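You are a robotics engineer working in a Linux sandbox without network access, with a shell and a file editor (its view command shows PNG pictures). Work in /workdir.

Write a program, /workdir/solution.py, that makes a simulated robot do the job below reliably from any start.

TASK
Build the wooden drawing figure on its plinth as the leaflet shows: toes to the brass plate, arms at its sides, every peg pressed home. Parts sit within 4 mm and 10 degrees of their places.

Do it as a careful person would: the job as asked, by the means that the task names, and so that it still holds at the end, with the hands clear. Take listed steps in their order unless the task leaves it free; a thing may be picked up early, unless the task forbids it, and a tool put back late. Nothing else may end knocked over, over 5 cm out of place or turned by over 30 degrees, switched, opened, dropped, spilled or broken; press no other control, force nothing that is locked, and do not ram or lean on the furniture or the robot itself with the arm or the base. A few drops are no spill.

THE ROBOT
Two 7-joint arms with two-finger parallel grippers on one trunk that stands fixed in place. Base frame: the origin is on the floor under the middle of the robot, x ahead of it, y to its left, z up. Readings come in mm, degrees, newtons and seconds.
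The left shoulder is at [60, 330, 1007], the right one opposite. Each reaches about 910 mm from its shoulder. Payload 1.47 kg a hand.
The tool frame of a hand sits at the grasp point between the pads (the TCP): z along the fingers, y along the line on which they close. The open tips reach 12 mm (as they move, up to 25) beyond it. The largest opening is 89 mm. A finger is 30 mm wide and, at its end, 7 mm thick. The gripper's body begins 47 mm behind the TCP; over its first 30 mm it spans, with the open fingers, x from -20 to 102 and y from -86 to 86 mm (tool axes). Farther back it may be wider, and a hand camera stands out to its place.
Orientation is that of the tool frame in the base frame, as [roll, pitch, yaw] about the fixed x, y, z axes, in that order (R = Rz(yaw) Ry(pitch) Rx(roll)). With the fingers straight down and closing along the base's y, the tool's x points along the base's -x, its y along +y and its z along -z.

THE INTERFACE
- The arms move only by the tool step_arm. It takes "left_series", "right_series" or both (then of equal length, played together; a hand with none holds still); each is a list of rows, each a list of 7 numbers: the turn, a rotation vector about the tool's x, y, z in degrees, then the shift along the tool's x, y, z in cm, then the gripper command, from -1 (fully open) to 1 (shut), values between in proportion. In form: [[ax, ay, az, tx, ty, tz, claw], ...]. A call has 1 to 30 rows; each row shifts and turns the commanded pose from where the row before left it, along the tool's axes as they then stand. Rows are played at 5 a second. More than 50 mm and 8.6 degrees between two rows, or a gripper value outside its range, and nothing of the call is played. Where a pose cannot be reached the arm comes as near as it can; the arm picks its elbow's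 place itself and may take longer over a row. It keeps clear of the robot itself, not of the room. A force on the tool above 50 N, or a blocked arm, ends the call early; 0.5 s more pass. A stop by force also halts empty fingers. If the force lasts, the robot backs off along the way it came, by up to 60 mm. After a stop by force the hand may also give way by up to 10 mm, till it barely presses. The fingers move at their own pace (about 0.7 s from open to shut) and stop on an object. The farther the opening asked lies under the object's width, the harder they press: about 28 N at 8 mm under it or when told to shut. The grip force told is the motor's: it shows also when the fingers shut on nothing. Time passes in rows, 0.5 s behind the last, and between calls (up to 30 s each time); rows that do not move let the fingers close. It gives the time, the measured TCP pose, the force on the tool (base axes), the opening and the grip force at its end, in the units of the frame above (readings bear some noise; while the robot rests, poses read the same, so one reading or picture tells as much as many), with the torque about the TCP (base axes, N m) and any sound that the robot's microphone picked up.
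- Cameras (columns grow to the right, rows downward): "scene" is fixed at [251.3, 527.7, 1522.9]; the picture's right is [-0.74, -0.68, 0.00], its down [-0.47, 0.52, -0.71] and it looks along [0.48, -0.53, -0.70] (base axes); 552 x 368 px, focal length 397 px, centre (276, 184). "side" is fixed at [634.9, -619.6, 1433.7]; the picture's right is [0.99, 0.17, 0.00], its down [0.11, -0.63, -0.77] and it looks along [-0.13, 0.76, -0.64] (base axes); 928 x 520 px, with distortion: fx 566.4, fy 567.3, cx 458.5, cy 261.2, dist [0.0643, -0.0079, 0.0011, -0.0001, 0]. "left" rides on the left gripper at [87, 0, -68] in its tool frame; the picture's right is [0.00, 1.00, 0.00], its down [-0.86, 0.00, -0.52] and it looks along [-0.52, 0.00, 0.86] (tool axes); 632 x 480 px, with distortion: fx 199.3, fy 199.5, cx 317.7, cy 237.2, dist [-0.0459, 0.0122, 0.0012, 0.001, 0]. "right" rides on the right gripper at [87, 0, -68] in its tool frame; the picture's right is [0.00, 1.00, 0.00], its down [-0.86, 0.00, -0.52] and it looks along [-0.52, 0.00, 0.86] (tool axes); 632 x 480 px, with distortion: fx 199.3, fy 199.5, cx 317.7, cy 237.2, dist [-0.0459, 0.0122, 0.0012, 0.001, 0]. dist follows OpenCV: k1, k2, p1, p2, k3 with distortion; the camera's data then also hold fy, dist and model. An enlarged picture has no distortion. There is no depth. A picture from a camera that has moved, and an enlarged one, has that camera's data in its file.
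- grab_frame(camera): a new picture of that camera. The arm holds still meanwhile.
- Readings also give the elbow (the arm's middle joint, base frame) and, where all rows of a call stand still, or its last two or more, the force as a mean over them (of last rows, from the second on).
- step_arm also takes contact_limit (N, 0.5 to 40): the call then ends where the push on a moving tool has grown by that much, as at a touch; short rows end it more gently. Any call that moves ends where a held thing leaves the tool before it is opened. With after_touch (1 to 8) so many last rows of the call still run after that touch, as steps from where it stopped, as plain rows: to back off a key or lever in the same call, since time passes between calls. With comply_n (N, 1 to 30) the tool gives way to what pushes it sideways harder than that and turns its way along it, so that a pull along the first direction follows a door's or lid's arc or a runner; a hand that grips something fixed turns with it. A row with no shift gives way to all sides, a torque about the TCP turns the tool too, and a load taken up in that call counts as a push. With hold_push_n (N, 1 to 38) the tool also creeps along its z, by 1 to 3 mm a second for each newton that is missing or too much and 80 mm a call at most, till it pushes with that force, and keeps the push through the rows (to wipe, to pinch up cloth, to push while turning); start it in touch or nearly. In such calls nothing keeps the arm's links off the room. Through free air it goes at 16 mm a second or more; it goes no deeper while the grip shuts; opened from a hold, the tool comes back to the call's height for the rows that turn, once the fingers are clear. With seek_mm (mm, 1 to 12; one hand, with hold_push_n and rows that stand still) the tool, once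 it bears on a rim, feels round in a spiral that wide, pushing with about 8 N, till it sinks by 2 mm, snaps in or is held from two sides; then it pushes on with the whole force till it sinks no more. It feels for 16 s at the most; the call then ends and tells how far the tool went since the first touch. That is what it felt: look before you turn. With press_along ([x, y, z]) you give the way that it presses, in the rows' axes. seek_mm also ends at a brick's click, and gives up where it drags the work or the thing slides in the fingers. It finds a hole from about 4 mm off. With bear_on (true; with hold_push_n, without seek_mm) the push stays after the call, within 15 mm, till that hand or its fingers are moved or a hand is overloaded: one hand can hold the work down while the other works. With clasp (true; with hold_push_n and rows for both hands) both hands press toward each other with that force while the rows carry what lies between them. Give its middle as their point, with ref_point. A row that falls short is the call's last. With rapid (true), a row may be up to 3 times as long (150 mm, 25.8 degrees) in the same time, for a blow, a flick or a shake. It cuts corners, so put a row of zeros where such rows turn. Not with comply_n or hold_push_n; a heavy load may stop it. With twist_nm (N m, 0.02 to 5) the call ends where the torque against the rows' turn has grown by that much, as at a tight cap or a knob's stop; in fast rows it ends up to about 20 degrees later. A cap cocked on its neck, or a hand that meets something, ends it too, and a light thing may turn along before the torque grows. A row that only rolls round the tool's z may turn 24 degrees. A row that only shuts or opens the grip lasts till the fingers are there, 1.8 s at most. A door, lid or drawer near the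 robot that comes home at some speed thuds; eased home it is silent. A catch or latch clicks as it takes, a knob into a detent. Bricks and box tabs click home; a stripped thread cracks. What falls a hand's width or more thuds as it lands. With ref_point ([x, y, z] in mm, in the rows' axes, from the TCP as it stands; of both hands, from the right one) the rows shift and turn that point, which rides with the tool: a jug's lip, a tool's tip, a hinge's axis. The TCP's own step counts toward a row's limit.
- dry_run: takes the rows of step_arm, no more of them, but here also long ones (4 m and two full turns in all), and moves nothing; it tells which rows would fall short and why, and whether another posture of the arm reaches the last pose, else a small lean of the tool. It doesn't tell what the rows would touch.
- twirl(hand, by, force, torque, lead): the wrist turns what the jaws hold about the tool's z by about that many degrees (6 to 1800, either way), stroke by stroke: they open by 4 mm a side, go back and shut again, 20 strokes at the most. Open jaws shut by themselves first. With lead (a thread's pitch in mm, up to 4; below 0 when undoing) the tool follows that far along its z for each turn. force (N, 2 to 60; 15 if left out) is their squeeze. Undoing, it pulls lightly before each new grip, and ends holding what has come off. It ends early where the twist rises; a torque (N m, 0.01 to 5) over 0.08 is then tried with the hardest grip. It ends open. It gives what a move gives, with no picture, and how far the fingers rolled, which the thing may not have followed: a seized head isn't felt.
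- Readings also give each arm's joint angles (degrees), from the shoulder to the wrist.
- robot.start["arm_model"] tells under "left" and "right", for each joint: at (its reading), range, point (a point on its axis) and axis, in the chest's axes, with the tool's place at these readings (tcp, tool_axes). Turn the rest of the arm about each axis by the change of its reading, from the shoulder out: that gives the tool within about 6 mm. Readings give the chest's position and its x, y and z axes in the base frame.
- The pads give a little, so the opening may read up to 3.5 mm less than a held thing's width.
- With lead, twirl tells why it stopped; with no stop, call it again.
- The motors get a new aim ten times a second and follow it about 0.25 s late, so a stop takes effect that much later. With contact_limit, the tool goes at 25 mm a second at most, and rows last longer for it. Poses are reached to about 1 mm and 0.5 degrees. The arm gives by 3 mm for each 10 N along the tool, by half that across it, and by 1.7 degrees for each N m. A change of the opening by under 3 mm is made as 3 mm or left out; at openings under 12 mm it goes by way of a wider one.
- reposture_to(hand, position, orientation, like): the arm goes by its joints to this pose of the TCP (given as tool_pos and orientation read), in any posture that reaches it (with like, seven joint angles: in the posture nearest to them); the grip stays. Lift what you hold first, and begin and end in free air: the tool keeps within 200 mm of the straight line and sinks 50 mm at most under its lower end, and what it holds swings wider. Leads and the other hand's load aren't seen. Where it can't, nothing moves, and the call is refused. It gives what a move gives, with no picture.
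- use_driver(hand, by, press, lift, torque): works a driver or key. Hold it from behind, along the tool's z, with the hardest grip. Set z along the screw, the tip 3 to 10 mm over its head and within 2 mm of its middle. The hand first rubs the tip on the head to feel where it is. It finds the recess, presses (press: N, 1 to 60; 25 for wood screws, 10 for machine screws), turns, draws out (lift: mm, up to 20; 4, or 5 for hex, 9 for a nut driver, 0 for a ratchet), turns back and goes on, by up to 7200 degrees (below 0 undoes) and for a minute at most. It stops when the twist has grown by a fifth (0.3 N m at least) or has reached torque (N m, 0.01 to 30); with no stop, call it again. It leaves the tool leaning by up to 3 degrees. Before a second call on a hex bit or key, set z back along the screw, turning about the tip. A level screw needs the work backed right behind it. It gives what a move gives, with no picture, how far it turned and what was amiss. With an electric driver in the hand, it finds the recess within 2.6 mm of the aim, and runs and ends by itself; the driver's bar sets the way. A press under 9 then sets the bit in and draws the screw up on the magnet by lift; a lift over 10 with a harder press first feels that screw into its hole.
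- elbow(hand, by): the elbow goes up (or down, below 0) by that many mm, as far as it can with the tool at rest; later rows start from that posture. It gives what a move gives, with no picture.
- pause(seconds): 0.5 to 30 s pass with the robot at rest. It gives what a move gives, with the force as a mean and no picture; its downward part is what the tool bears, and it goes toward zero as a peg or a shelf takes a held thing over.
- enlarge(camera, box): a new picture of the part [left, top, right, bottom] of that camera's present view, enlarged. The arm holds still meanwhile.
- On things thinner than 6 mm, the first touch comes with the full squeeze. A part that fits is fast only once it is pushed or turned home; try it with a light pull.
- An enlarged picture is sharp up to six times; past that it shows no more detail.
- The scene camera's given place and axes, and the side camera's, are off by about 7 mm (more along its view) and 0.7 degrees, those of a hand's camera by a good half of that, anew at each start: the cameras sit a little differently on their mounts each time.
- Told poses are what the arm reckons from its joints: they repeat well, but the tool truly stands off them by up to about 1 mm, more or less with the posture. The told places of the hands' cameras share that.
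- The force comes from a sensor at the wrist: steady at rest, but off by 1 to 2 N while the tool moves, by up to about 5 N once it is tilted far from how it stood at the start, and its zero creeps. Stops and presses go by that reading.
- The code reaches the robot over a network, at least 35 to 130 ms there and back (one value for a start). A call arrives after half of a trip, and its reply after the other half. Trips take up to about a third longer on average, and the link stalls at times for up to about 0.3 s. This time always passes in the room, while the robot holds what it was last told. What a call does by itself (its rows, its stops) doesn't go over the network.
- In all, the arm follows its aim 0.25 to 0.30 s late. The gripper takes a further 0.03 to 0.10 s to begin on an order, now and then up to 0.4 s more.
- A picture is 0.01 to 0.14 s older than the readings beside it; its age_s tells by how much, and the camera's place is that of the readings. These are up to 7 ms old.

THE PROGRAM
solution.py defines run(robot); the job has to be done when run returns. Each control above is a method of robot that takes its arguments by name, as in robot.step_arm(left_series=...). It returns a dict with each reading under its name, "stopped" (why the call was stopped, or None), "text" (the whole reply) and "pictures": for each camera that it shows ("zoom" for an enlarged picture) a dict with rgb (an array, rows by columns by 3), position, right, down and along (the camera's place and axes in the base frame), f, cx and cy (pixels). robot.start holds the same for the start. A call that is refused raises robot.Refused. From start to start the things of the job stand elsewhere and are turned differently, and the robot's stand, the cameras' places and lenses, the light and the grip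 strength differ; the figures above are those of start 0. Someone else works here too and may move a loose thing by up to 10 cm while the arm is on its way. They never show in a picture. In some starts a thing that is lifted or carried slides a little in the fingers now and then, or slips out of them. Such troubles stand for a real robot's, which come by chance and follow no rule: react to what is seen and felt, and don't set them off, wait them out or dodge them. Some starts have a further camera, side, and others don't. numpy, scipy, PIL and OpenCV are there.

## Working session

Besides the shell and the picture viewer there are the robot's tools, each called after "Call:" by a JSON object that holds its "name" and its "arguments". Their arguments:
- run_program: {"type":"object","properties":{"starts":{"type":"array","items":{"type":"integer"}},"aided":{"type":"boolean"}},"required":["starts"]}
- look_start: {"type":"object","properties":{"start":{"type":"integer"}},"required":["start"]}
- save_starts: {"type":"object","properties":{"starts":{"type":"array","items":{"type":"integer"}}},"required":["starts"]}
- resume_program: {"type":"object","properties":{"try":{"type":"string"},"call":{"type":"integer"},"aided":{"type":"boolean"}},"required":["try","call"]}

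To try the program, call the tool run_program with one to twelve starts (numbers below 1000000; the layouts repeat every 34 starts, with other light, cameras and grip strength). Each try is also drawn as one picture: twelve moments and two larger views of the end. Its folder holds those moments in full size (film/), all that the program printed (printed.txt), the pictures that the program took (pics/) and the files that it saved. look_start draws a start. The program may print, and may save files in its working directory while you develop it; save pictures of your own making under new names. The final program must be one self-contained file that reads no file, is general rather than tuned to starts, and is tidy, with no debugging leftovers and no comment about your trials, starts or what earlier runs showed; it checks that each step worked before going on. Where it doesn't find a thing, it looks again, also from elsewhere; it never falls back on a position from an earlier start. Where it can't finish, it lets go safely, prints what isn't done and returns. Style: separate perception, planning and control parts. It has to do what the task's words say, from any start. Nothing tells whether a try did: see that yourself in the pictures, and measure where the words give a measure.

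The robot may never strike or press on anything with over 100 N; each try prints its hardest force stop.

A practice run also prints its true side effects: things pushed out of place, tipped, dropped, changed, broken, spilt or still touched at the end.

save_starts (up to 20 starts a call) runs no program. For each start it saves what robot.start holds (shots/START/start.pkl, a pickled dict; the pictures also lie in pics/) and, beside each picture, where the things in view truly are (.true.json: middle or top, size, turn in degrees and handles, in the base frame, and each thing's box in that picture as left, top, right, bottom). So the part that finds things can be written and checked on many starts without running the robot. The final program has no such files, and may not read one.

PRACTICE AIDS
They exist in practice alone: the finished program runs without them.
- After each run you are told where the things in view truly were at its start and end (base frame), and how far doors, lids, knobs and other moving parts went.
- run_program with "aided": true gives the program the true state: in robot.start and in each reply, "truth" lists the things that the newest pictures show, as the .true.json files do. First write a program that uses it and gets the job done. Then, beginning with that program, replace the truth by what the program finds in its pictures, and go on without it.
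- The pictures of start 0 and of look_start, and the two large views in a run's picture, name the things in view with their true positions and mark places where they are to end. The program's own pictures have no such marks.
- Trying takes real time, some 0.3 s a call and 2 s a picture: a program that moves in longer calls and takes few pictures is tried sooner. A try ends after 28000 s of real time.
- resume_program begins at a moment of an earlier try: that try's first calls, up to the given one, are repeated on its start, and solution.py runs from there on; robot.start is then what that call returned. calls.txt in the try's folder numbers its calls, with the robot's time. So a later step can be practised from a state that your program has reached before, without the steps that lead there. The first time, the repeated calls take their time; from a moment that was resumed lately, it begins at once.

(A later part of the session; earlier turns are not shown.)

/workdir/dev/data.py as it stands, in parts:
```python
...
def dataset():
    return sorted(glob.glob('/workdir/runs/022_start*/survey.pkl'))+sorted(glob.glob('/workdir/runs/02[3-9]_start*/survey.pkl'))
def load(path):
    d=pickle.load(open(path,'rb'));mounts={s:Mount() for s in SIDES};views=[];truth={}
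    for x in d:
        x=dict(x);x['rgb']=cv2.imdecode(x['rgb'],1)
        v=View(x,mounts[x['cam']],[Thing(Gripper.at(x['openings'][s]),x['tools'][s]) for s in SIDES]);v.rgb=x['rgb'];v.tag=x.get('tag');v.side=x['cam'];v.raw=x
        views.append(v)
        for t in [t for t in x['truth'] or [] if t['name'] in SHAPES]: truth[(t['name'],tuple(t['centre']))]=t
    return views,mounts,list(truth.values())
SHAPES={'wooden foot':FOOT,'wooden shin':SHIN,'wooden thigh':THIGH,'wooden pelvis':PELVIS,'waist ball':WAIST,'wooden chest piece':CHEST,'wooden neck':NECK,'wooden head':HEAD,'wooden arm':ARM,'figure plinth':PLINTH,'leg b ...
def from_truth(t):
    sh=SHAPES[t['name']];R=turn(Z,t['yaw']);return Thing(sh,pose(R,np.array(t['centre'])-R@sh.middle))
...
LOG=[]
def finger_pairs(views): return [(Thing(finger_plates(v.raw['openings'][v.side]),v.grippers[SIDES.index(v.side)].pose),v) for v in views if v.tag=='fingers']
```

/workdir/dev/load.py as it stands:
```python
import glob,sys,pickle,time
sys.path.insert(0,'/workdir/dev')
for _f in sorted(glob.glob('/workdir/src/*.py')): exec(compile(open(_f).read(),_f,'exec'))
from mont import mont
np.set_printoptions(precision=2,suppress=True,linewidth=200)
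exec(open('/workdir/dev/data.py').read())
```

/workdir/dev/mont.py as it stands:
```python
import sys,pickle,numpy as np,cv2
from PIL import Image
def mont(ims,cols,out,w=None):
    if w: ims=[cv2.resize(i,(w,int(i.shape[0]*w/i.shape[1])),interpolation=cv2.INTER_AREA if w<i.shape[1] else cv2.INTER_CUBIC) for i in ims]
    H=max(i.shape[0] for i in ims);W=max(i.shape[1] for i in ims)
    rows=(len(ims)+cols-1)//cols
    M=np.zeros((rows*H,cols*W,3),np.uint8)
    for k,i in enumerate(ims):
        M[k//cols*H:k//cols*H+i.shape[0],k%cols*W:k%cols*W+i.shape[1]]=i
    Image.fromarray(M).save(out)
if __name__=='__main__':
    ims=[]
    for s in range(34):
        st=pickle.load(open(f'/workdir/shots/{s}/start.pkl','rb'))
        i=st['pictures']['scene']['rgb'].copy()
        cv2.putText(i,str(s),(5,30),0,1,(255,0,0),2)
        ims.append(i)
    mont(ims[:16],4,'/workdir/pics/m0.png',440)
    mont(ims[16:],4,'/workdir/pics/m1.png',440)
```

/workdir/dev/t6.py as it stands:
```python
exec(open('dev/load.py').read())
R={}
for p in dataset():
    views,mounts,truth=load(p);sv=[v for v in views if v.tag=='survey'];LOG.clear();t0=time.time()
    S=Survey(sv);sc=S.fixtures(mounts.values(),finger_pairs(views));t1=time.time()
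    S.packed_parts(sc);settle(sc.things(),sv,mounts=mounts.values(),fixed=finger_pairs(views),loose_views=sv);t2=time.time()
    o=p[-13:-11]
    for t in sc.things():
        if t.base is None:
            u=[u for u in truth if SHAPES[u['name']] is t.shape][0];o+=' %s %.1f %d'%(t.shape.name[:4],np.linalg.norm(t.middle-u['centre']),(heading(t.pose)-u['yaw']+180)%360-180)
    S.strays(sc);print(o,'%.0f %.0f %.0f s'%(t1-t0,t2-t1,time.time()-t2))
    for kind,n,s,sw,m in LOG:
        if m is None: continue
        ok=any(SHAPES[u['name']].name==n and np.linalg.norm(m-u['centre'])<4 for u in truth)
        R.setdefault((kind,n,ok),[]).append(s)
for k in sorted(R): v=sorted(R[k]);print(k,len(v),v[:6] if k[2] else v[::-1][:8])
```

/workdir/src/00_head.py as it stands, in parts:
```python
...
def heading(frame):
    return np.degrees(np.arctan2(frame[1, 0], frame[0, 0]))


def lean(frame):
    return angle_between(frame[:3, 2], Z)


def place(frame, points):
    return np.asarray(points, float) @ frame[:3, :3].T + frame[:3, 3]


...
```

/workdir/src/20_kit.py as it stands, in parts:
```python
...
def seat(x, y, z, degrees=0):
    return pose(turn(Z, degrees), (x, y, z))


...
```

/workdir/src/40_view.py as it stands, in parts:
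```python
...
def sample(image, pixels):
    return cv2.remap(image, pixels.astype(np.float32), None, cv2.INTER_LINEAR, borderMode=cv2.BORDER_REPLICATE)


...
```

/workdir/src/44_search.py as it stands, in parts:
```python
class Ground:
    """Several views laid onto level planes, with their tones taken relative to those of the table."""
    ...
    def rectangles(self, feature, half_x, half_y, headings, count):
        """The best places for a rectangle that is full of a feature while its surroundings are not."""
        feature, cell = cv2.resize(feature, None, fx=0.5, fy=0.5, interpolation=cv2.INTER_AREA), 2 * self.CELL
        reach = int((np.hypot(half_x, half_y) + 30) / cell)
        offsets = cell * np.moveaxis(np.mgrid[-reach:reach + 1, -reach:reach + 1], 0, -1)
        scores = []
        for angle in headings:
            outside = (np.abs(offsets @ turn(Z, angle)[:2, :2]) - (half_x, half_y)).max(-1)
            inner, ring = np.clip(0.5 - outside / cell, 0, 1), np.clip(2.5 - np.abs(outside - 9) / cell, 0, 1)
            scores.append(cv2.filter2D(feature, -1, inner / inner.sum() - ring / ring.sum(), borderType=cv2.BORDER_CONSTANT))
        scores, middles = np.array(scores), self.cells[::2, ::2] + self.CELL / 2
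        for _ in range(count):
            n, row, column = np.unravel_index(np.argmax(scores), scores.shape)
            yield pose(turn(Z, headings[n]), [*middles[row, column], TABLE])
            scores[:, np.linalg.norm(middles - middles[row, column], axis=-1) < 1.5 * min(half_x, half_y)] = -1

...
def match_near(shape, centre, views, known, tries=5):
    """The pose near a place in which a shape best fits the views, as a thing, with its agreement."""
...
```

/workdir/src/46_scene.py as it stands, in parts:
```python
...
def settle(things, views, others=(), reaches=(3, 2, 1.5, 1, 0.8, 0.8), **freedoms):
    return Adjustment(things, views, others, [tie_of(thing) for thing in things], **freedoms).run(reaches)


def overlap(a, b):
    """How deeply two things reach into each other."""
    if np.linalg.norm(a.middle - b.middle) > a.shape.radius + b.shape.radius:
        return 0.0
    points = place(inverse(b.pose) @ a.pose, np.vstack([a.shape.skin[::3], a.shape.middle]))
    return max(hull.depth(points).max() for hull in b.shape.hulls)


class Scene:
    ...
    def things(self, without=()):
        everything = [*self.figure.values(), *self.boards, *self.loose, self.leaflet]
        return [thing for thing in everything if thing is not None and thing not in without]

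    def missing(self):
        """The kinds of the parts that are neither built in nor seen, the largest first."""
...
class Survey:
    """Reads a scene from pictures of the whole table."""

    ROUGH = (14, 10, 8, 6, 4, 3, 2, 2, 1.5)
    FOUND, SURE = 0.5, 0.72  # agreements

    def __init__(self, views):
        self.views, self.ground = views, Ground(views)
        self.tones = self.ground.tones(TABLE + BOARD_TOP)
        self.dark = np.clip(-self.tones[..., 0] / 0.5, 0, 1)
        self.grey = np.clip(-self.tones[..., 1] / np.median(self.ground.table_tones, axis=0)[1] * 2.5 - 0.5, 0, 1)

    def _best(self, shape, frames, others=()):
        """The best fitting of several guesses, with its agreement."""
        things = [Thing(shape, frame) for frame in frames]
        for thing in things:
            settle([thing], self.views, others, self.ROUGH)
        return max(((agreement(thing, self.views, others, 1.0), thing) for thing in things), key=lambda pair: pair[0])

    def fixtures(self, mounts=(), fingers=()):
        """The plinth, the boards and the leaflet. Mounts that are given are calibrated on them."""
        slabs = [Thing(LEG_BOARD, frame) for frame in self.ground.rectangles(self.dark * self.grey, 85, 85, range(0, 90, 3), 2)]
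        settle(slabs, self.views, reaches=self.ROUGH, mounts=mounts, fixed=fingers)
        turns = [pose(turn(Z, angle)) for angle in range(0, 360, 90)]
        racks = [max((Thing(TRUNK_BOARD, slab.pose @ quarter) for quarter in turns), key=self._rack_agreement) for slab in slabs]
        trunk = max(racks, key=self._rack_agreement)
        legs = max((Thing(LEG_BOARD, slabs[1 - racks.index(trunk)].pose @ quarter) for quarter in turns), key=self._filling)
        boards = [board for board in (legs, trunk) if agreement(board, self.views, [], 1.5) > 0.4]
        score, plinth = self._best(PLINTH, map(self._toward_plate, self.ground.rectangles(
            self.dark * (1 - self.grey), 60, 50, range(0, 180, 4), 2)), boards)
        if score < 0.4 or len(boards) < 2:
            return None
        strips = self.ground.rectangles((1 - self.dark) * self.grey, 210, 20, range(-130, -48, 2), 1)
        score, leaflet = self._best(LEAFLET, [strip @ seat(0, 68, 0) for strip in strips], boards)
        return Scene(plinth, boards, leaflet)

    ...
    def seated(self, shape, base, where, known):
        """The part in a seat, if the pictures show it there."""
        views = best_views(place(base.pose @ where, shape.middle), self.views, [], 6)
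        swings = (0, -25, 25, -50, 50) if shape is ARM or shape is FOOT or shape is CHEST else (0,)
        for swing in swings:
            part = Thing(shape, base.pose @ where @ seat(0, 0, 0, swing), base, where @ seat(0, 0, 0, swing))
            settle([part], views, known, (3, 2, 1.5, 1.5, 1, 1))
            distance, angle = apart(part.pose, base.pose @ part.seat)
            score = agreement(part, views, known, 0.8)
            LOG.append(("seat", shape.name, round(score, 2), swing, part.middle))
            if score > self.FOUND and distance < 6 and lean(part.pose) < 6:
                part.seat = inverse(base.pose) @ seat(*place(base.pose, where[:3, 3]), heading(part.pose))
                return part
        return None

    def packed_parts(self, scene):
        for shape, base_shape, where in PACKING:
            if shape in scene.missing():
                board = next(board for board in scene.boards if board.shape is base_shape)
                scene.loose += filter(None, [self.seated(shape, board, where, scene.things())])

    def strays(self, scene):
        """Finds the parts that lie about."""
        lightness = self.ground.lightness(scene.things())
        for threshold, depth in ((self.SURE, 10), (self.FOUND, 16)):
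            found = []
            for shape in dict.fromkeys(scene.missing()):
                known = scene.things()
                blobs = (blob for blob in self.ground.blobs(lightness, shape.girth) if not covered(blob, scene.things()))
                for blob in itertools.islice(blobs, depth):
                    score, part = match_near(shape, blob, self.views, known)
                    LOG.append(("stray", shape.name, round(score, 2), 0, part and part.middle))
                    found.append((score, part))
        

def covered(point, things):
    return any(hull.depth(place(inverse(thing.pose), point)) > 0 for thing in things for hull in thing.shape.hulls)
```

```bash
cd /workdir; sed -i 's/, borderType=cv2.BORDER_CONSTANT))/))/' src/44_search.py; python3 - <<'E'
exec(open('dev/load.py').read())
for p in dataset():
    views,mounts,truth=load(p);sv=[v for v in views if v.tag=='survey'];S=Survey(sv);o=''
    for t in truth:
        if t['name'] in('figure plinth','leg board','figure leaflet'):
            T=from_truth(t).pose;pts=place(T,[(x,y-(75 if 'leaf' in t['name'] else 0),0) for x in range(-40,41,8) for y in (-15,0,15)])
            o+=' %s'%np.median(sample(S.tones,(pts[None,:,1::-1]-Ground.CORNER[::-1])/2)[0],0)
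    print(np.median(S.ground.table_tones,0),o,[(f[:2,3].astype(int).tolist(),int(heading(f))) for f in S.ground.rectangles(S.dark*(1-S.grey),60,50,range(0,180,4),1)],[t['centre'][:2] for t in truth if 'plinth' in t['name']])
E
```

```text
[5.07 0.63 0.12]  [-0.52 -0.02 -0.18] [-0.2  -0.49 -0.1 ] [ 0.23 -0.33 -0.1 ] [([661, 41], 0)] [[665.0, 15.0]]
[4.88 0.7  0.08]  [-0.53 -0.06 -0.17] [-0.21 -0.51 -0.1 ] [ 0.2  -0.33 -0.08] [([633, -15], 95)] [[621.0, -47.0]]
[4.98 0.66 0.14]  [-0.5  -0.07 -0.19] [-0.26 -0.5  -0.1 ] [ 0.24 -0.34 -0.1 ] [([585, -19], 79)] [[589.0, -20.0]]
[5.02 0.67 0.12]  [-0.5  -0.01 -0.17] [-0.39 -0.48 -0.08] [ 0.12 -0.33 -0.08] [([597, 141], 0)] [[603.0, 95.0]]
[5.14 0.45 0.09]  [-0.52  0.02 -0.16] [-0.19 -0.48 -0.09] [ 0.24 -0.34 -0.09] [([597, -23], 163)] [[595.0, -59.0]]
[5.11 0.45 0.16]  [-0.53  0.01 -0.17] [-0.32 -0.47 -0.09] [ 0.15 -0.32 -0.09] [([645, 137], 175)] [[647.0, 89.0]]
[5.12 0.49 0.12]  [-0.45  0.04 -0.16] [-0.21 -0.5  -0.09] [ 0.14 -0.3  -0.09] [([681, 97], 175)] [[692.0, 76.0]]
[5.05 0.61 0.15]  [-0.53 -0.01 -0.18] [-0.24 -0.49 -0.1 ] [ 0.21 -0.33 -0.09] [([593, 97], 0)] [[610.0, 45.0]]
[4.94 0.57 0.12]  [-0.49 -0.02 -0.17] [-0.25 -0.51 -0.1 ] [ 0.22 -0.34 -0.09] [([709, -91], 175)] [[710.0, -125.0]]
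[5.09 0.57 0.14]  [-0.53  0.   -0.18] [-0.19 -0.49 -0.1 ] [ 0.21 -0.34 -0.1 ] [([665, 1], 7)] [[674.0, -11.0]]
```

```bash
cd /workdir; python3 - <<'E'
s=open('/workdir/src/46_scene.py').read()
a=s.index("        self.dark =");b=s.index("    def _best(")
s=s[:a]+'''
    def _like(self, tone):
        return np.exp(-0.5 * np.sum(((self.tones - tone) / (0.25, 0.15, 0.07)) ** 2, axis=-1))

'''+s[b:]
s=s.replace("self.dark * self.grey","self._like(self.GREY)").replace("self.dark * (1 - self.grey)","self._like(self.BROWN)").replace("(1 - self.dark) * self.grey","self._like(self.PAPER)")
s=s.replace("    FOUND, SURE","    GREY, BROWN, PAPER = (-0.25, -0.49, -0.1), (-0.5, -0.02, -0.18), (0.2, -0.33, -0.09)  # tones, against the table's\n    FOUND, SURE")
open('/workdir/src/46_scene.py','w').write(s)
E
python3 dev/t6.py
```

```text
34 plin 1.6 0 leg  2.0 0 trun 0.9 0 leaf 6.9 -4 3 2 38 s
35 plin 1.2 0 leg  1.1 0 trun 0.3 0 leaf 2.5 0 3 3 30 s
36 plin 0.9 0 leg  1.2 0 trun 0.7 0 leaf 24.3 0 2 3 29 s
37 plin 0.7 0 leg  0.3 0 trun 1.0 0 leaf 20.2 -1 3 2 22 s
38 plin 0.6 0 leg  0.9 0 trun 0.7 0 leaf 552.4 0 3 2 50 s
39 plin 1.1 0 leg  0.6 0 trun 0.8 0 leaf 35.4 0 4 3 45 s
40 plin 1.4 0 leg  1.9 0 trun 0.9 0 leaf 33.6 0 2 2 35 s
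41 plin 1.9 0 leg  2.5 0 trun 1.6 0 leaf 32.9 -5 2 2 20 s
42 plin 0.8 0 leg  1.1 0 trun 0.9 0 leaf 2.3 0 3 2 25 s
43 plin 0.2 0 leg  0.9 0 trun 1.1 0 leaf 24.6 0 3 2 26 s
('seat', 'arm', True) 20 [0.58, 0.6, 0.62, 0.63, 0.64, 0.67]
('seat', 'chest', False) 30 [0.09, 0.09, 0.09, 0.08, 0.08, 0.08, 0.08, 0.08]
('seat', 'chest', True) 4 [0.71, 0.78, 0.82, 0.83]
('seat', 'foot', False) 50 [0.07, 0.07, 0.07, 0.07, 0.06, 0.06, 0.06, 0.06]
('seat', 'foot', True) 10 [0.66, 0.67, 0.68, 0.69, 0.7, 0.72]
('seat', 'head', True) 10 [0.73, 0.75, 0.84, 0.84, 0.85, 0.86]
('seat', 'neck', False) 2 [0.1, 0.07]
('seat', 'neck', True) 8 [0.77, 0.77, 0.78, 0.79, 0.81, 0.82]
('seat', 'pelvis', True) 10 [0.75, 0.76, 0.83, 0.85, 0.86, 0.86]
('seat', 'shin', False) 13 [0.11, 0.11, 0.1, 0.09, 0.09, 0.08, 0.08, 0.08]
('seat', 'shin', True) 7 [0.61, 0.67, 0.67, 0.72, 0.72, 0.73]
('seat', 'thigh', False) 8 [0.06, 0.06, 0.06, 0.06, 0.05, 0.04, 0.04, 0.03]
('seat', 'thigh', True) 12 [0.6, 0.66, 0.67, 0.68, 0.7, 0.71]
('seat', 'waist ball', False) 5 [0.05, 0.05, 0.04, 0.02, 0.02]
('seat', 'waist ball', True) 5 [0.7, 0.85, 0.86, 0.87, 0.88]
('stray', 'chest', False) 37 [0.39, 0.39, 0.38, 0.38, 0.38, 0.37, 0.37, 0.37]
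('stray', 'chest', True) 12 [0.7, 0.7, 0.78, 0.78, 0.81, 0.81]
('stray', 'foot', False) 82 [0.51, 0.51, 0.47, 0.47, 0.42, 0.42, 0.42, 0.41]
('stray', 'foot', True) 29 [0.56, 0.56, 0.59, 0.59, 0.61, 0.61]
('stray', 'neck', False) 18 [0.45, 0.45, 0.45, 0.45, 0.45, 0.45, 0.44, 0.44]
('stray', 'neck', True) 2 [0.57, 0.57]
('stray', 'shin', False) 157 [0.51, 0.51, 0.51, 0.51, 0.51, 0.51, 0.48, 0.48]
('stray', 'shin', True) 28 [0.48, 0.48, 0.49, 0.49, 0.65, 0.65]
('stray', 'thigh', False) 71 [0.4, 0.4, 0.4, 0.4, 0.4, 0.4, 0.4, 0.4]
('stray', 'thigh', True) 16 [0.7, 0.7, 0.72, 0.72, 0.74, 0.74]
('stray', 'waist ball', False) 8 [0.37, 0.37, 0.37, 0.37, 0.31, 0.31, 0.31, 0.31]
('stray', 'waist ball', True) 10 [0.6, 0.6, 0.62, 0.62, 0.68, 0.68]
```

```bash
cd /workdir; python3 - <<'E'
s=open('/workdir/src/46_scene.py').read()
a=s.index("    def strays(self");b=s.index("def covered(")
s=s[:a]+'''    def strays(self, scene, depth):
        """Guesses at the parts that lie about, the best first, from so many light patches for each kind."""
        lightness = self.ground.lightness(scene.things())
        known, wanted, guesses = scene.things(), scene.missing(), []
        for shape in dict.fromkeys(wanted):
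            blobs = (blob for blob in self.ground.blobs(lightness, shape.girth) if not covered(blob, known))
            for blob in itertools.islice(blobs, depth):
                score, part = match_near(shape, blob, self.views, known) if shape in wanted else (0, None)
                if score > self.LIKELY and all(overlap(part, thing) < 4 for thing in known):
                    guesses.append((score, part))
                    if score > self.SURE:
                        known.append(part)
                        wanted.remove(shape)
        distinct = []
        for _, part in sorted(guesses, key=lambda guess: -guess[0]):
            if all(overlap(part, taken) < 4 for taken in distinct):
                distinct.append(part)
        return distinct


'''+s[b:]
s=s.replace("FOUND, SURE = 0.5, 0.72","LIKELY, FOUND, SURE = 0.33, 0.42, 0.66")
s=s.replace('''            LOG.append(("seat", shape.name, round(score, 2), swing, part.middle))\n''','')
s=s.replace('''        strips = self.ground.rectangles(self._like(self.PAPER), 210, 20, range(-130, -48, 2), 1)
        score, leaflet = self._best(LEAFLET, [strip @ seat(0, 68, 0) for strip in strips], boards)
''','''        strips = self.ground.rectangles(self._like(self.PAPER), 210, 20, range(-120, -58, 2), 3)
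        _, leaflet = self._best(LEAFLET, [strip @ seat(x, 68, 0) for strip in strips for x in range(-45, 46, 18)], boards)
''')
open('/workdir/src/46_scene.py','w').write(s)
s=open('/workdir/src/44_search.py').read()
s=s.replace("< 1.5 * min(half_x, half_y)] = -1","< 0.9 * (half_x + half_y)] = -1")
open('/workdir/src/44_search.py','w').write(s)
E
cat > dev/t6.py <<'E'
exec(open('dev/load.py').read())
R={}
for p in dataset()[int(sys.argv[1]):]:
    views,mounts,truth=load(p);sv=[v for v in views if v.tag=='survey'];cv=[v for v in views if v.tag=='close'];t0=time.time()
    S=Survey(sv);sc=S.fixtures(mounts.values(),finger_pairs(views));t1=time.time()
    S.packed_parts(sc);settle(sc.things(),sv,mounts=mounts.values(),fixed=finger_pairs(views),loose_views=sv);t2=time.time()
    o=p[-13:-11]
    for t in sc.things():
        if t.base is None:
            u=[u for u in truth if SHAPES[u['name']] is t.shape][0];o+=' %s %.1f %d'%(t.shape.name[:4],np.linalg.norm(t.middle-u['centre']),(heading(t.pose)-u['yaw']+180)%360-180)
    G=S.strays(sc,10);o+=' %.0f %.0f %.0f s'%(t1-t0,t2-t1,time.time()-t2)
    for g in G:
        if not sc.missing(): break
        b=max((match_near(sh,g.middle,cv,sc.things()) for sh in set(sc.missing())),key=lambda x:x[0])
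        if b[1] is None: o+=' |%s unseen'%g.shape.name;continue
        u=min(truth,key=lambda u:np.linalg.norm(b[1].middle-u['centre']))
        o+=' |%s %.2f %.1f %d%s'%(b[1].shape.name[:4],b[0],np.linalg.norm(b[1].middle-u['centre']),lean(b[1].pose)-u['tilt'],'' if g.shape is b[1].shape else '!')
        if b[0]>.5: sc.loose.append(b[1])
    print(o,[s.name for s in sc.missing()])
    R[p]=[(t.shape.name,t.pose,t.base is not None) for t in sc.things()]
old=pickle.load(open('dev/scenes.pkl','rb')) if os.path.exists('dev/scenes.pkl') else {}
pickle.dump({**old,**R},open('dev/scenes.pkl','wb'))
E
python3 dev/t6.py 0
```

```text
34 plin 1.6 0 leg  2.0 0 trun 1.0 0 leaf 6.9 -4 7 4 8 s |wais 0.91 1.7 0 |thig 0.92 1.4 0 |foot 0.84 1.1 -1 |shin 0.91 1.1 0 []
35 plin 1.2 0 leg  1.1 0 trun 0.3 0 leaf 2.5 0 6 2 6 s |ches 0.88 3.7 0 |shin 0.93 1.3 0 |thig 0.90 0.9 0 |wais 0.88 2.8 0 |shin 0.90 1.4 0 []
36 plin 0.9 0 leg  1.2 0 trun 0.7 0 leaf 24.3 0 4 2 6 s |thig 0.94 1.6 0 |shin 0.93 1.7 0 |ches 0.84 1.2 0 |foot 0.82 1.8 -1 []
37 plin 0.7 0 leg  0.3 0 trun 1.1 0 leaf 0.5 0 5 2 9 s |shin 0.89 1.5 0 |shin 0.91 1.6 0 |foot 0.81 1.6 0 []
38 plin 0.1 0 leg  1.2 0 trun 0.5 0 leaf 1.5 0 4 2 10 s |ches 0.93 1.7 0 |thig 0.89 0.9 0 |wais 0.91 1.4 0 |foot 0.86 0.4 0 |shin 0.90 0.3 0 []
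39 plin 1.4 0 leg  0.8 0 trun 0.9 0 leaf 1.8 0 4 2 12 s |ches 0.82 1.0 2 |shin 0.93 1.2 0 |foot 0.86 1.6 0 |wais 0.89 2.0 0 |foot 0.87 1.8 -1 |neck 0.66 12.4 20! []
40 plin 1.4 0 leg  1.8 0 trun 0.8 0 leaf 34.0 0 3 3 9 s |ches 0.91 2.6 0 |shin 0.88 1.7 0 |thig 0.88 1.0 0 |foot 0.79 1.9 -1 |shin 0.38 15.6 15! |shin unseen |shin unseen |shin 0.76 0.9 2! []
41 plin 1.8 0 leg  2.4 0 trun 1.7 0 leaf 11.3 -4 5 3 9 s |thig 0.73 2.9 0 |foot 0.67 1.9 0 |foot 0.68 2.3 0 []
42 plin 0.8 0 leg  0.8 0 trun 0.7 0 leaf 2.3 0 4 2 3 s |shin 0.76 2.7 0 |thig 0.93 0.9 0 |foot 0.81 1.2 -1 []
43 plin 0.3 0 leg  1.1 0 trun 1.0 0 leaf 471.5 0 6 2 11 s |ches 0.74 4.6 0 |thig 0.93 1.1 0 |shin 0.92 1.0 0 |wais 0.81 0.7 0 |chest unseen |neck 0.53 30.3 -69 |shin 0.67 3.4 -11 []
```

```bash
cd /workdir; ls; wc -l src/*.py; cat src/00_head.py src/10_shapes.py src/20_kit.py
```

```text
dev
pics
runs
shots
solution.py
src
start0
   94 src/00_head.py
  132 src/10_shapes.py
   86 src/20_kit.py
  174 src/30_robot.py
  104 src/40_view.py
  161 src/42_fit.py
  198 src/44_search.py
  143 src/46_scene.py
  132 src/60_space.py
  109 src/80_hand.py
 1333 total
"""Builds the wooden drawing figure on its plinth.

The file has four parts:
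  models      shapes of the kit, of the grippers and of the arms
  perception  finds and measures things by matching their outlines in the hand cameras' pictures
  planning    chooses grips, arm postures, viewpoints and free paths
  control     moves the arms, presses the pegs home and runs the job step by step

Lengths are in mm, angles in degrees, forces in N. A pose is a 4 x 4 matrix in the base frame.
"""
import functools
import itertools
from dataclasses import dataclass, field

import cv2
import numpy as np
from scipy.spatial import ConvexHull
from scipy.spatial.transform import Rotation

X, Y, Z = np.eye(3)
SIDES = ("left", "right")
TABLE = 740.0


def unit(v):
    return v / (np.linalg.norm(v, axis=-1, keepdims=True) + 1e-12)


def pose(rotation=None, position=None):
    result = np.eye(4)
    if rotation is not None:
        result[:3, :3] = rotation
    if position is not None:
        result[:3, 3] = position
    return result


def from_rotvec(vector):
    return cv2.Rodrigues(np.asarray(vector, float))[0]


def to_rotvec(rotation):
    return Rotation.from_matrix(rotation).as_rotvec()


def turn(axis, degrees):
    return from_rotvec(unit(np.asarray(axis, float)) * np.radians(degrees))


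def turn_onto(a, b):
    """The smallest rotation that takes direction a to direction b."""
    axis = np.cross(a, b)
    if np.linalg.norm(axis) < 1e-9:
        axis = np.cross(a, X if abs(a[0]) < 0.9 else Y)
    return turn(axis, angle_between(a, b))


def angle_between(a, b):
    return np.degrees(np.arccos(np.clip(np.sum(unit(a) * unit(b), axis=-1), -1, 1)))


def bearing(degrees, elevation=0.0):
    a, e = np.radians(degrees), np.radians(elevation)
    return np.array([np.cos(a) * np.cos(e), np.sin(a) * np.cos(e), np.sin(e)])


def heading(frame):
    return np.degrees(np.arctan2(frame[1, 0], frame[0, 0]))


def lean(frame):
    return angle_between(frame[:3, 2], Z)


def place(frame, points):
    return np.asarray(points, float) @ frame[:3, :3].T + frame[:3, 3]


def inverse(frame):
    return pose(frame[:3, :3].T, -frame[:3, :3].T @ frame[:3, 3])


def shifted(frame, shift):
    return pose(frame[:3, :3], frame[:3, 3] + shift)


def apart(a, b):
    """Distance and angle between two poses."""
    return np.linalg.norm(a[:3, 3] - b[:3, 3]), np.degrees(np.linalg.norm(to_rotvec(a[:3, :3].T @ b[:3, :3])))


def other(side):
    return SIDES[1 - SIDES.index(side)]


# ======================================================================================================================
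# MODELS
# ======================================================================================================================

PEG = 8.0  # the length of the pegs


class Hull:
    """A convex solid, for lines of sight and for collisions."""

    def __init__(self, corners):
        corners = np.asarray(corners, float)
        hull = ConvexHull(corners)
        self.corners = corners[hull.vertices]
        self.triangles = corners[hull.simplices]
        self.planes = hull.equations[np.unique(np.round(hull.equations, 4), axis=0, return_index=True)[1]]
        self.middle = (corners.min(0) + corners.max(0)) / 2
        self.radius = np.linalg.norm(corners - self.middle, axis=1).max()

    @classmethod
    def box(cls, xs, ys, zs):
        return cls(list(itertools.product(xs, ys, zs)))

    def span(self, origins, directions, margin=0.0):
        """Where rays enter and leave the solid; they miss it where the entry lies beyond the exit."""
        room = margin - (origins @ self.planes[:, :3].T + self.planes[:, 3])
        rate = directions @ self.planes[:, :3].T
        rate = np.where(np.abs(rate) < 1e-9, 1e-9, rate)
        reach = room / rate
        return np.where(rate < 0, reach, -np.inf).max(-1), np.where(rate > 0, reach, np.inf).min(-1)

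    def depth(self, points):
        """How far points lie inside the solid; negative outside."""
        return -(points @ self.planes[:, :3].T + self.planes[:, 3]).max(-1)

    def skin(self, spacing):
        """Points that cover the surface."""
        points = [self.corners]
        for a, b, c in self.triangles:
            count = int(max(np.linalg.norm(b - a), np.linalg.norm(c - a), np.linalg.norm(c - b)) / spacing * 2) + 1
            u, v = np.nonzero(np.add.outer(np.arange(count + 1), np.arange(count + 1)) <= count)
            points.append(a + np.outer(u / count, b - a) + np.outer(v / count, c - a))
        points = np.concatenate(points)
        return points[np.sort(np.unique(np.round(points / spacing), axis=0, return_index=True)[1])]


def oval(a=1.0, b=1.0, count=32):
    angles = np.arange(count) * 2 * np.pi / count
    return np.stack([a * np.cos(angles), b * np.sin(angles)], 1)


def rectangle(half_x, half_y):
    return np.array([[half_x, -half_y], [half_x, half_y], [-half_x, half_y], [-half_x, -half_y]], float)


class Piece:
    """A convex piece of a thing, given by its outlines at several levels (z, outline)."""

    def __init__(self, levels, at=(0, 0), ends=(True, True)):
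        self.rings = np.array([np.c_[ring + at, np.full(len(ring), z)] for z, ring in levels])
        self.ends = ends  # whether its bottom and its top show as edges
        self.hull = Hull(self.rings[:, ::2 if self.rings.shape[1] > 16 else 1].reshape(-1, 3))

    def edges(self):
        """Each edge as its two ends and the normals of the two faces that meet there."""
        here, after = self.rings, np.roll(self.rings, -1, axis=1)
        faces = unit(np.cross(after[:-1] - here[:-1] + after[1:] - here[1:], here[1:] - here[:-1]))
        flat = np.zeros_like(faces[:1]) + Z
        bands = np.concatenate([-flat, faces, flat])
        level = np.stack([here, after, bands[:-1], bands[1:]], 2)[0 if self.ends[0] else 1:None if self.ends[1] else -1]
        upright = np.stack([here[:-1], here[1:], np.roll(faces, 1, axis=1), faces], 2)
        return np.concatenate([level.reshape(-1, 4, 3), upright.reshape(-1, 4, 3)])


def turned(levels, at=(0, 0), ends=(True, True)):
    """A round piece from levels (z, radius), or an oval one from levels (z, half width, half depth)."""
    return Piece([(z, oval(radii[0], radii[-1])) for z, *radii in levels], at, ends)


def block(half_x, half_y, bottom, top, at=(0, 0)):
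    return Piece([(z, rectangle(half_x, half_y)) for z in (bottom, top)], at)


def rounded(ring, bottom, top, radius):
    """A slab with rounded edges."""
    middle = ring.mean(0)
    half = np.abs(ring - middle).max(0)
    rise, inset = radius * np.array([0, 0.42, 1.3]), radius * np.array([1, 0.27, 0])
    levels = zip(np.r_[bottom + rise, top - rise[::-1]], np.r_[inset, inset[::-1]])
    return Piece([(z, middle + (ring - middle) * (1 - less / half)) for z, less in levels])


class Shape:
    """A kind of thing: convex pieces, and outlines marked on its upward faces (holes, the brass plate)."""

    def __init__(self, name, pieces, marks=(), spacing=1.2, symmetry=1):
        self.name = name
        self.pieces = pieces
        self.hulls = [piece.hull for piece in pieces]
        self.symmetry = symmetry  # the number of like positions about its z; 0 for a round thing
        self.corners = np.concatenate([hull.corners for hull in self.hulls])
        self.middle = (self.corners.min(0) + self.corners.max(0)) / 2
        self.radius = np.linalg.norm(self.corners - self.middle, axis=1).max()
        self.height = self.corners[:, 2].max()
        self.girth = 1.1 * np.ptp(self.corners, axis=0).min()
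        self.pegs = [hull.middle * [1, 1, 0] for hull in self.hulls if hull.corners[:, 2].min() == -PEG]
        edges, owners = [piece.edges() for piece in pieces], list(range(len(pieces)))
        for outline, at, z in marks:
            ring = np.c_[outline + at, np.full(len(outline), z)]
            up = np.zeros_like(ring) + Z
            edges.append(np.stack([ring, np.roll(ring, -1, axis=0), up, up], 1))
            owners.append(np.argmax([hull.depth(ring).mean() for hull in self.hulls]))
        self._sample(np.concatenate(edges), np.repeat(owners, list(map(len, edges))), spacing)

    def _sample(self, edges, owners, spacing):
        lengths = np.linalg.norm(edges[:, 1] - edges[:, 0], axis=1)
        counts = np.ceil(lengths / spacing).astype(int)
        index = np.repeat(np.arange(len(edges)), counts)
        share = np.concatenate([(np.arange(count) + 0.5) / count for count in counts])[:, None]
        start, end, self.face_a, self.face_b = edges[index].transpose(1, 0, 2)
        self.owners = owners[index]
        self.points = start + share * (end - start)
        self.tangents = unit(end - start)
        self.lengths = (lengths / counts)[index]
        self.marked = (self.face_a == self.face_b).all(1) & (self.face_a[:, 2] == 1)
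        self.creased = (angle_between(self.face_a, self.face_b) > 40) | self.marked

    def skin(self):
        return np.concatenate([hull.skin(2.5) for hull in self.hulls])



# The parts have their origin where the peg leaves the wood, and z upward as they stand in the figure.
def peg(at=(0, 0)):
    return turned([(-PEG, 1.8), (1.15 - PEG, 3.0), (0, 3.0)], at, (True, False))


def hole(z, at=(0, 0), chamfer=0.9):
    return oval(3.15, 3.15, 16), at, z - chamfer


def sphere(radius, middle, bottom=None, top=None):
    limits = [np.arcsin((z - middle) / radius) if z is not None else end for z, end in ((bottom, -1.45), (top, 1.45))]
    return [(middle + radius * np.sin(a), radius * np.cos(a)) for a in np.linspace(*limits, 9)]


def limb(name, levels, ball_radius, ball_middle, height):
    return Shape(name, [turned(levels, ends=(True, False)),
                        turned(sphere(ball_radius, ball_middle, levels[-1][0], height), ends=(False, True)), peg()],
                 [hole(height)], symmetry=0)


def flattened(levels, ratio):
    return turned([(z, radius, radius * ratio) for z, radius in levels])


TOE = np.array([(4.6, -30.4), (6.6, -27.7), (9.0, -16.8), (7.4, -4.5)])
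FOOT = Shape("foot", [
    turned([(0, 7.2), (2, 8.6), (9, 8.15), (11.1, 6.2)], ends=(True, False)),
    turned(sphere(8.05, 16.9, 11.1, 22), ends=(False, True)),
    rounded(np.concatenate([TOE, TOE[::-1] * [-1, 1]]), 0.4, 8.65, 0.8), peg()], [hole(22)])
SHIN = limb("shin", [(0, 5.3), (1.3, 6.3), (36.9, 9.8), (47, 9.1), (50.5, 6.9)], 9.55, 56.9, 64)
THIGH = limb("thigh", [(0, 7.05), (2.3, 9.3), (39.2, 13.1), (48, 12.3), (50.6, 8.9)], 11.55, 58, 66)
PELVIS = Shape("pelvis", [flattened([(0, 23), (2.9, 27.8), (14, 27.3), (30.3, 21.6), (34, 18.4)], 0.635),
                          peg((16, 0)), peg((-16, 0))], [hole(34)], symmetry=2)
WAIST = Shape("waist ball", [turned(sphere(14.05, 10, 0, 20)), peg()], [hole(20)], symmetry=0)
CHEST = Shape("chest", [flattened([(0, 15.2), (3, 18.6), (42, 27.6), (51, 27.3), (54, 25.1)], 0.607)],
              [hole(54), hole(54, (18, 0)), hole(54, (-18, 0))], symmetry=2)
NECK = Shape("neck", [turned([(0, 6.05), (2, 7.5), (12, 7.0), (15, 6.4)]), peg()], [hole(15)], symmetry=0)
HEAD = Shape("head", [turned([(0, 6), (5, 10), (10, 12), (15, 13.2), (22, 14), (28, 13), (33, 9.5), (36, 5), (37.3, 0.5)]),
                      peg()], symmetry=0)
SHOULDER = (20, 0)  # where an arm's ball and limb lie, beside its peg
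ARM = Shape("arm", [
    turned(sphere(9.8, 1.2), SHOULDER),
    rounded(rectangle(11.9, 6.7) + (5.3, 0), 0, 8.3, 2.2),
    turned([(-59.7, 6.1), (-23.4, 8.2), (-6, 6.7)], SHOULDER, (False, False)),
    turned([(-108, 4.7), (-76.6, 7.0), (-59.7, 6.6)], SHOULDER, (False, False)),
    turned([(-135, 2.2, 4.2), (-121.6, 3.9, 7.7), (-108, 2.0, 4.8)], SHOULDER, (True, False)), peg()])

# The plinth, the boards and the leaflet have their origin on the table. The brass plate lies toward -y.
PLINTH_TOP, BOARD_TOP, RACK_TOP, RACK = 18.0, 17.0, 163.0, (0, 66.2)
LEG_PLACES = [(FOOT, 40, -48.5), (FOOT, -40, -48.5), (SHIN, -40, 0), (SHIN, 40, 55), (THIGH, -40, 55), (THIGH, 40, 0)]
TRUNK_PLACES = [(WAIST, -55, -58), (NECK, 0, -58), (HEAD, 55, -58), (PELVIS, -40, 0), (CHEST, 45, 0)]
PLINTH = Shape("plinth", [rounded(rectangle(60.2, 50.2), 1, PLINTH_TOP, 1), block(61.2, 51.1, 0, 3)],
               [hole(PLINTH_TOP, (16, 0), 0.6), hole(PLINTH_TOP, (-16, 0), 0.6),
                (rectangle(22.4, 5.7), (0, -42.7), PLINTH_TOP + 0.3)], spacing=2.5)
LEG_BOARD = Shape("leg board", [block(85.1, 85.1, 0, BOARD_TOP - 0.3)], [hole(BOARD_TOP, at, 0.3) for _, *at in LEG_PLACES],
                  spacing=4)
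TRUNK_BOARD = Shape("trunk board", [
    block(85.1, 85.1, 0, BOARD_TOP - 0.3), block(6.8, 7.8, BOARD_TOP, RACK_TOP - 13, RACK),
    block(26.2, 8.5, RACK_TOP - 13, RACK_TOP, RACK), block(31, 6.7, 76, 84.5, RACK)],
    [hole(BOARD_TOP, at, 0.3) for shape, *at in TRUNK_PLACES if shape is not PELVIS], spacing=4)
LEAFLET = Shape("leaflet", [Piece([(0, rectangle(210.5, 96)), (265, rectangle(210.5, 2) + (0, 55))])], spacing=8)
BASES = (PLINTH, LEG_BOARD, TRUNK_BOARD)


def seat(x, y, z, degrees=0):
    return pose(turn(Z, degrees), (x, y, z))


# Where the parts come, on the two boards.
PACKING = ([(shape, LEG_BOARD, seat(x, y, BOARD_TOP)) for shape, x, y in LEG_PLACES]
           + [(shape, TRUNK_BOARD, seat(x, y, BOARD_TOP)) for shape, x, y in TRUNK_PLACES]
           + [(ARM, TRUNK_BOARD, seat(x, RACK[1], RACK_TOP, degrees)) for x, degrees in ((18, 0), (-18, 180))])

# The leaflet's steps: the place's name, the kind of part, the place that bears it, and its seat there.
STEPS = [
    ("left foot", FOOT, "plinth", seat(16, 0, PLINTH_TOP)), ("right foot", FOOT, "plinth", seat(-16, 0, PLINTH_TOP)),
    ("left shin", SHIN, "left foot", seat(0, 0, 22)), ("right shin", SHIN, "right foot", seat(0, 0, 22)),
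    ("left thigh", THIGH, "left shin", seat(0, 0, 64)), ("right thigh", THIGH, "right shin", seat(0, 0, 64)),
    ("pelvis", PELVIS, "left thigh", seat(-16, 0, 66)),
    ("waist ball", WAIST, "pelvis", seat(0, 0, 34)),
    ("chest", CHEST, "waist ball", seat(0, 0, 20)),
    ("neck", NECK, "chest", seat(0, 0, 54)),
    ("left arm", ARM, "chest", seat(18, 0, 54)), ("right arm", ARM, "chest", seat(-18, 0, 54, 180)),
    ("head", HEAD, "neck", seat(0, 0, 15))]
```

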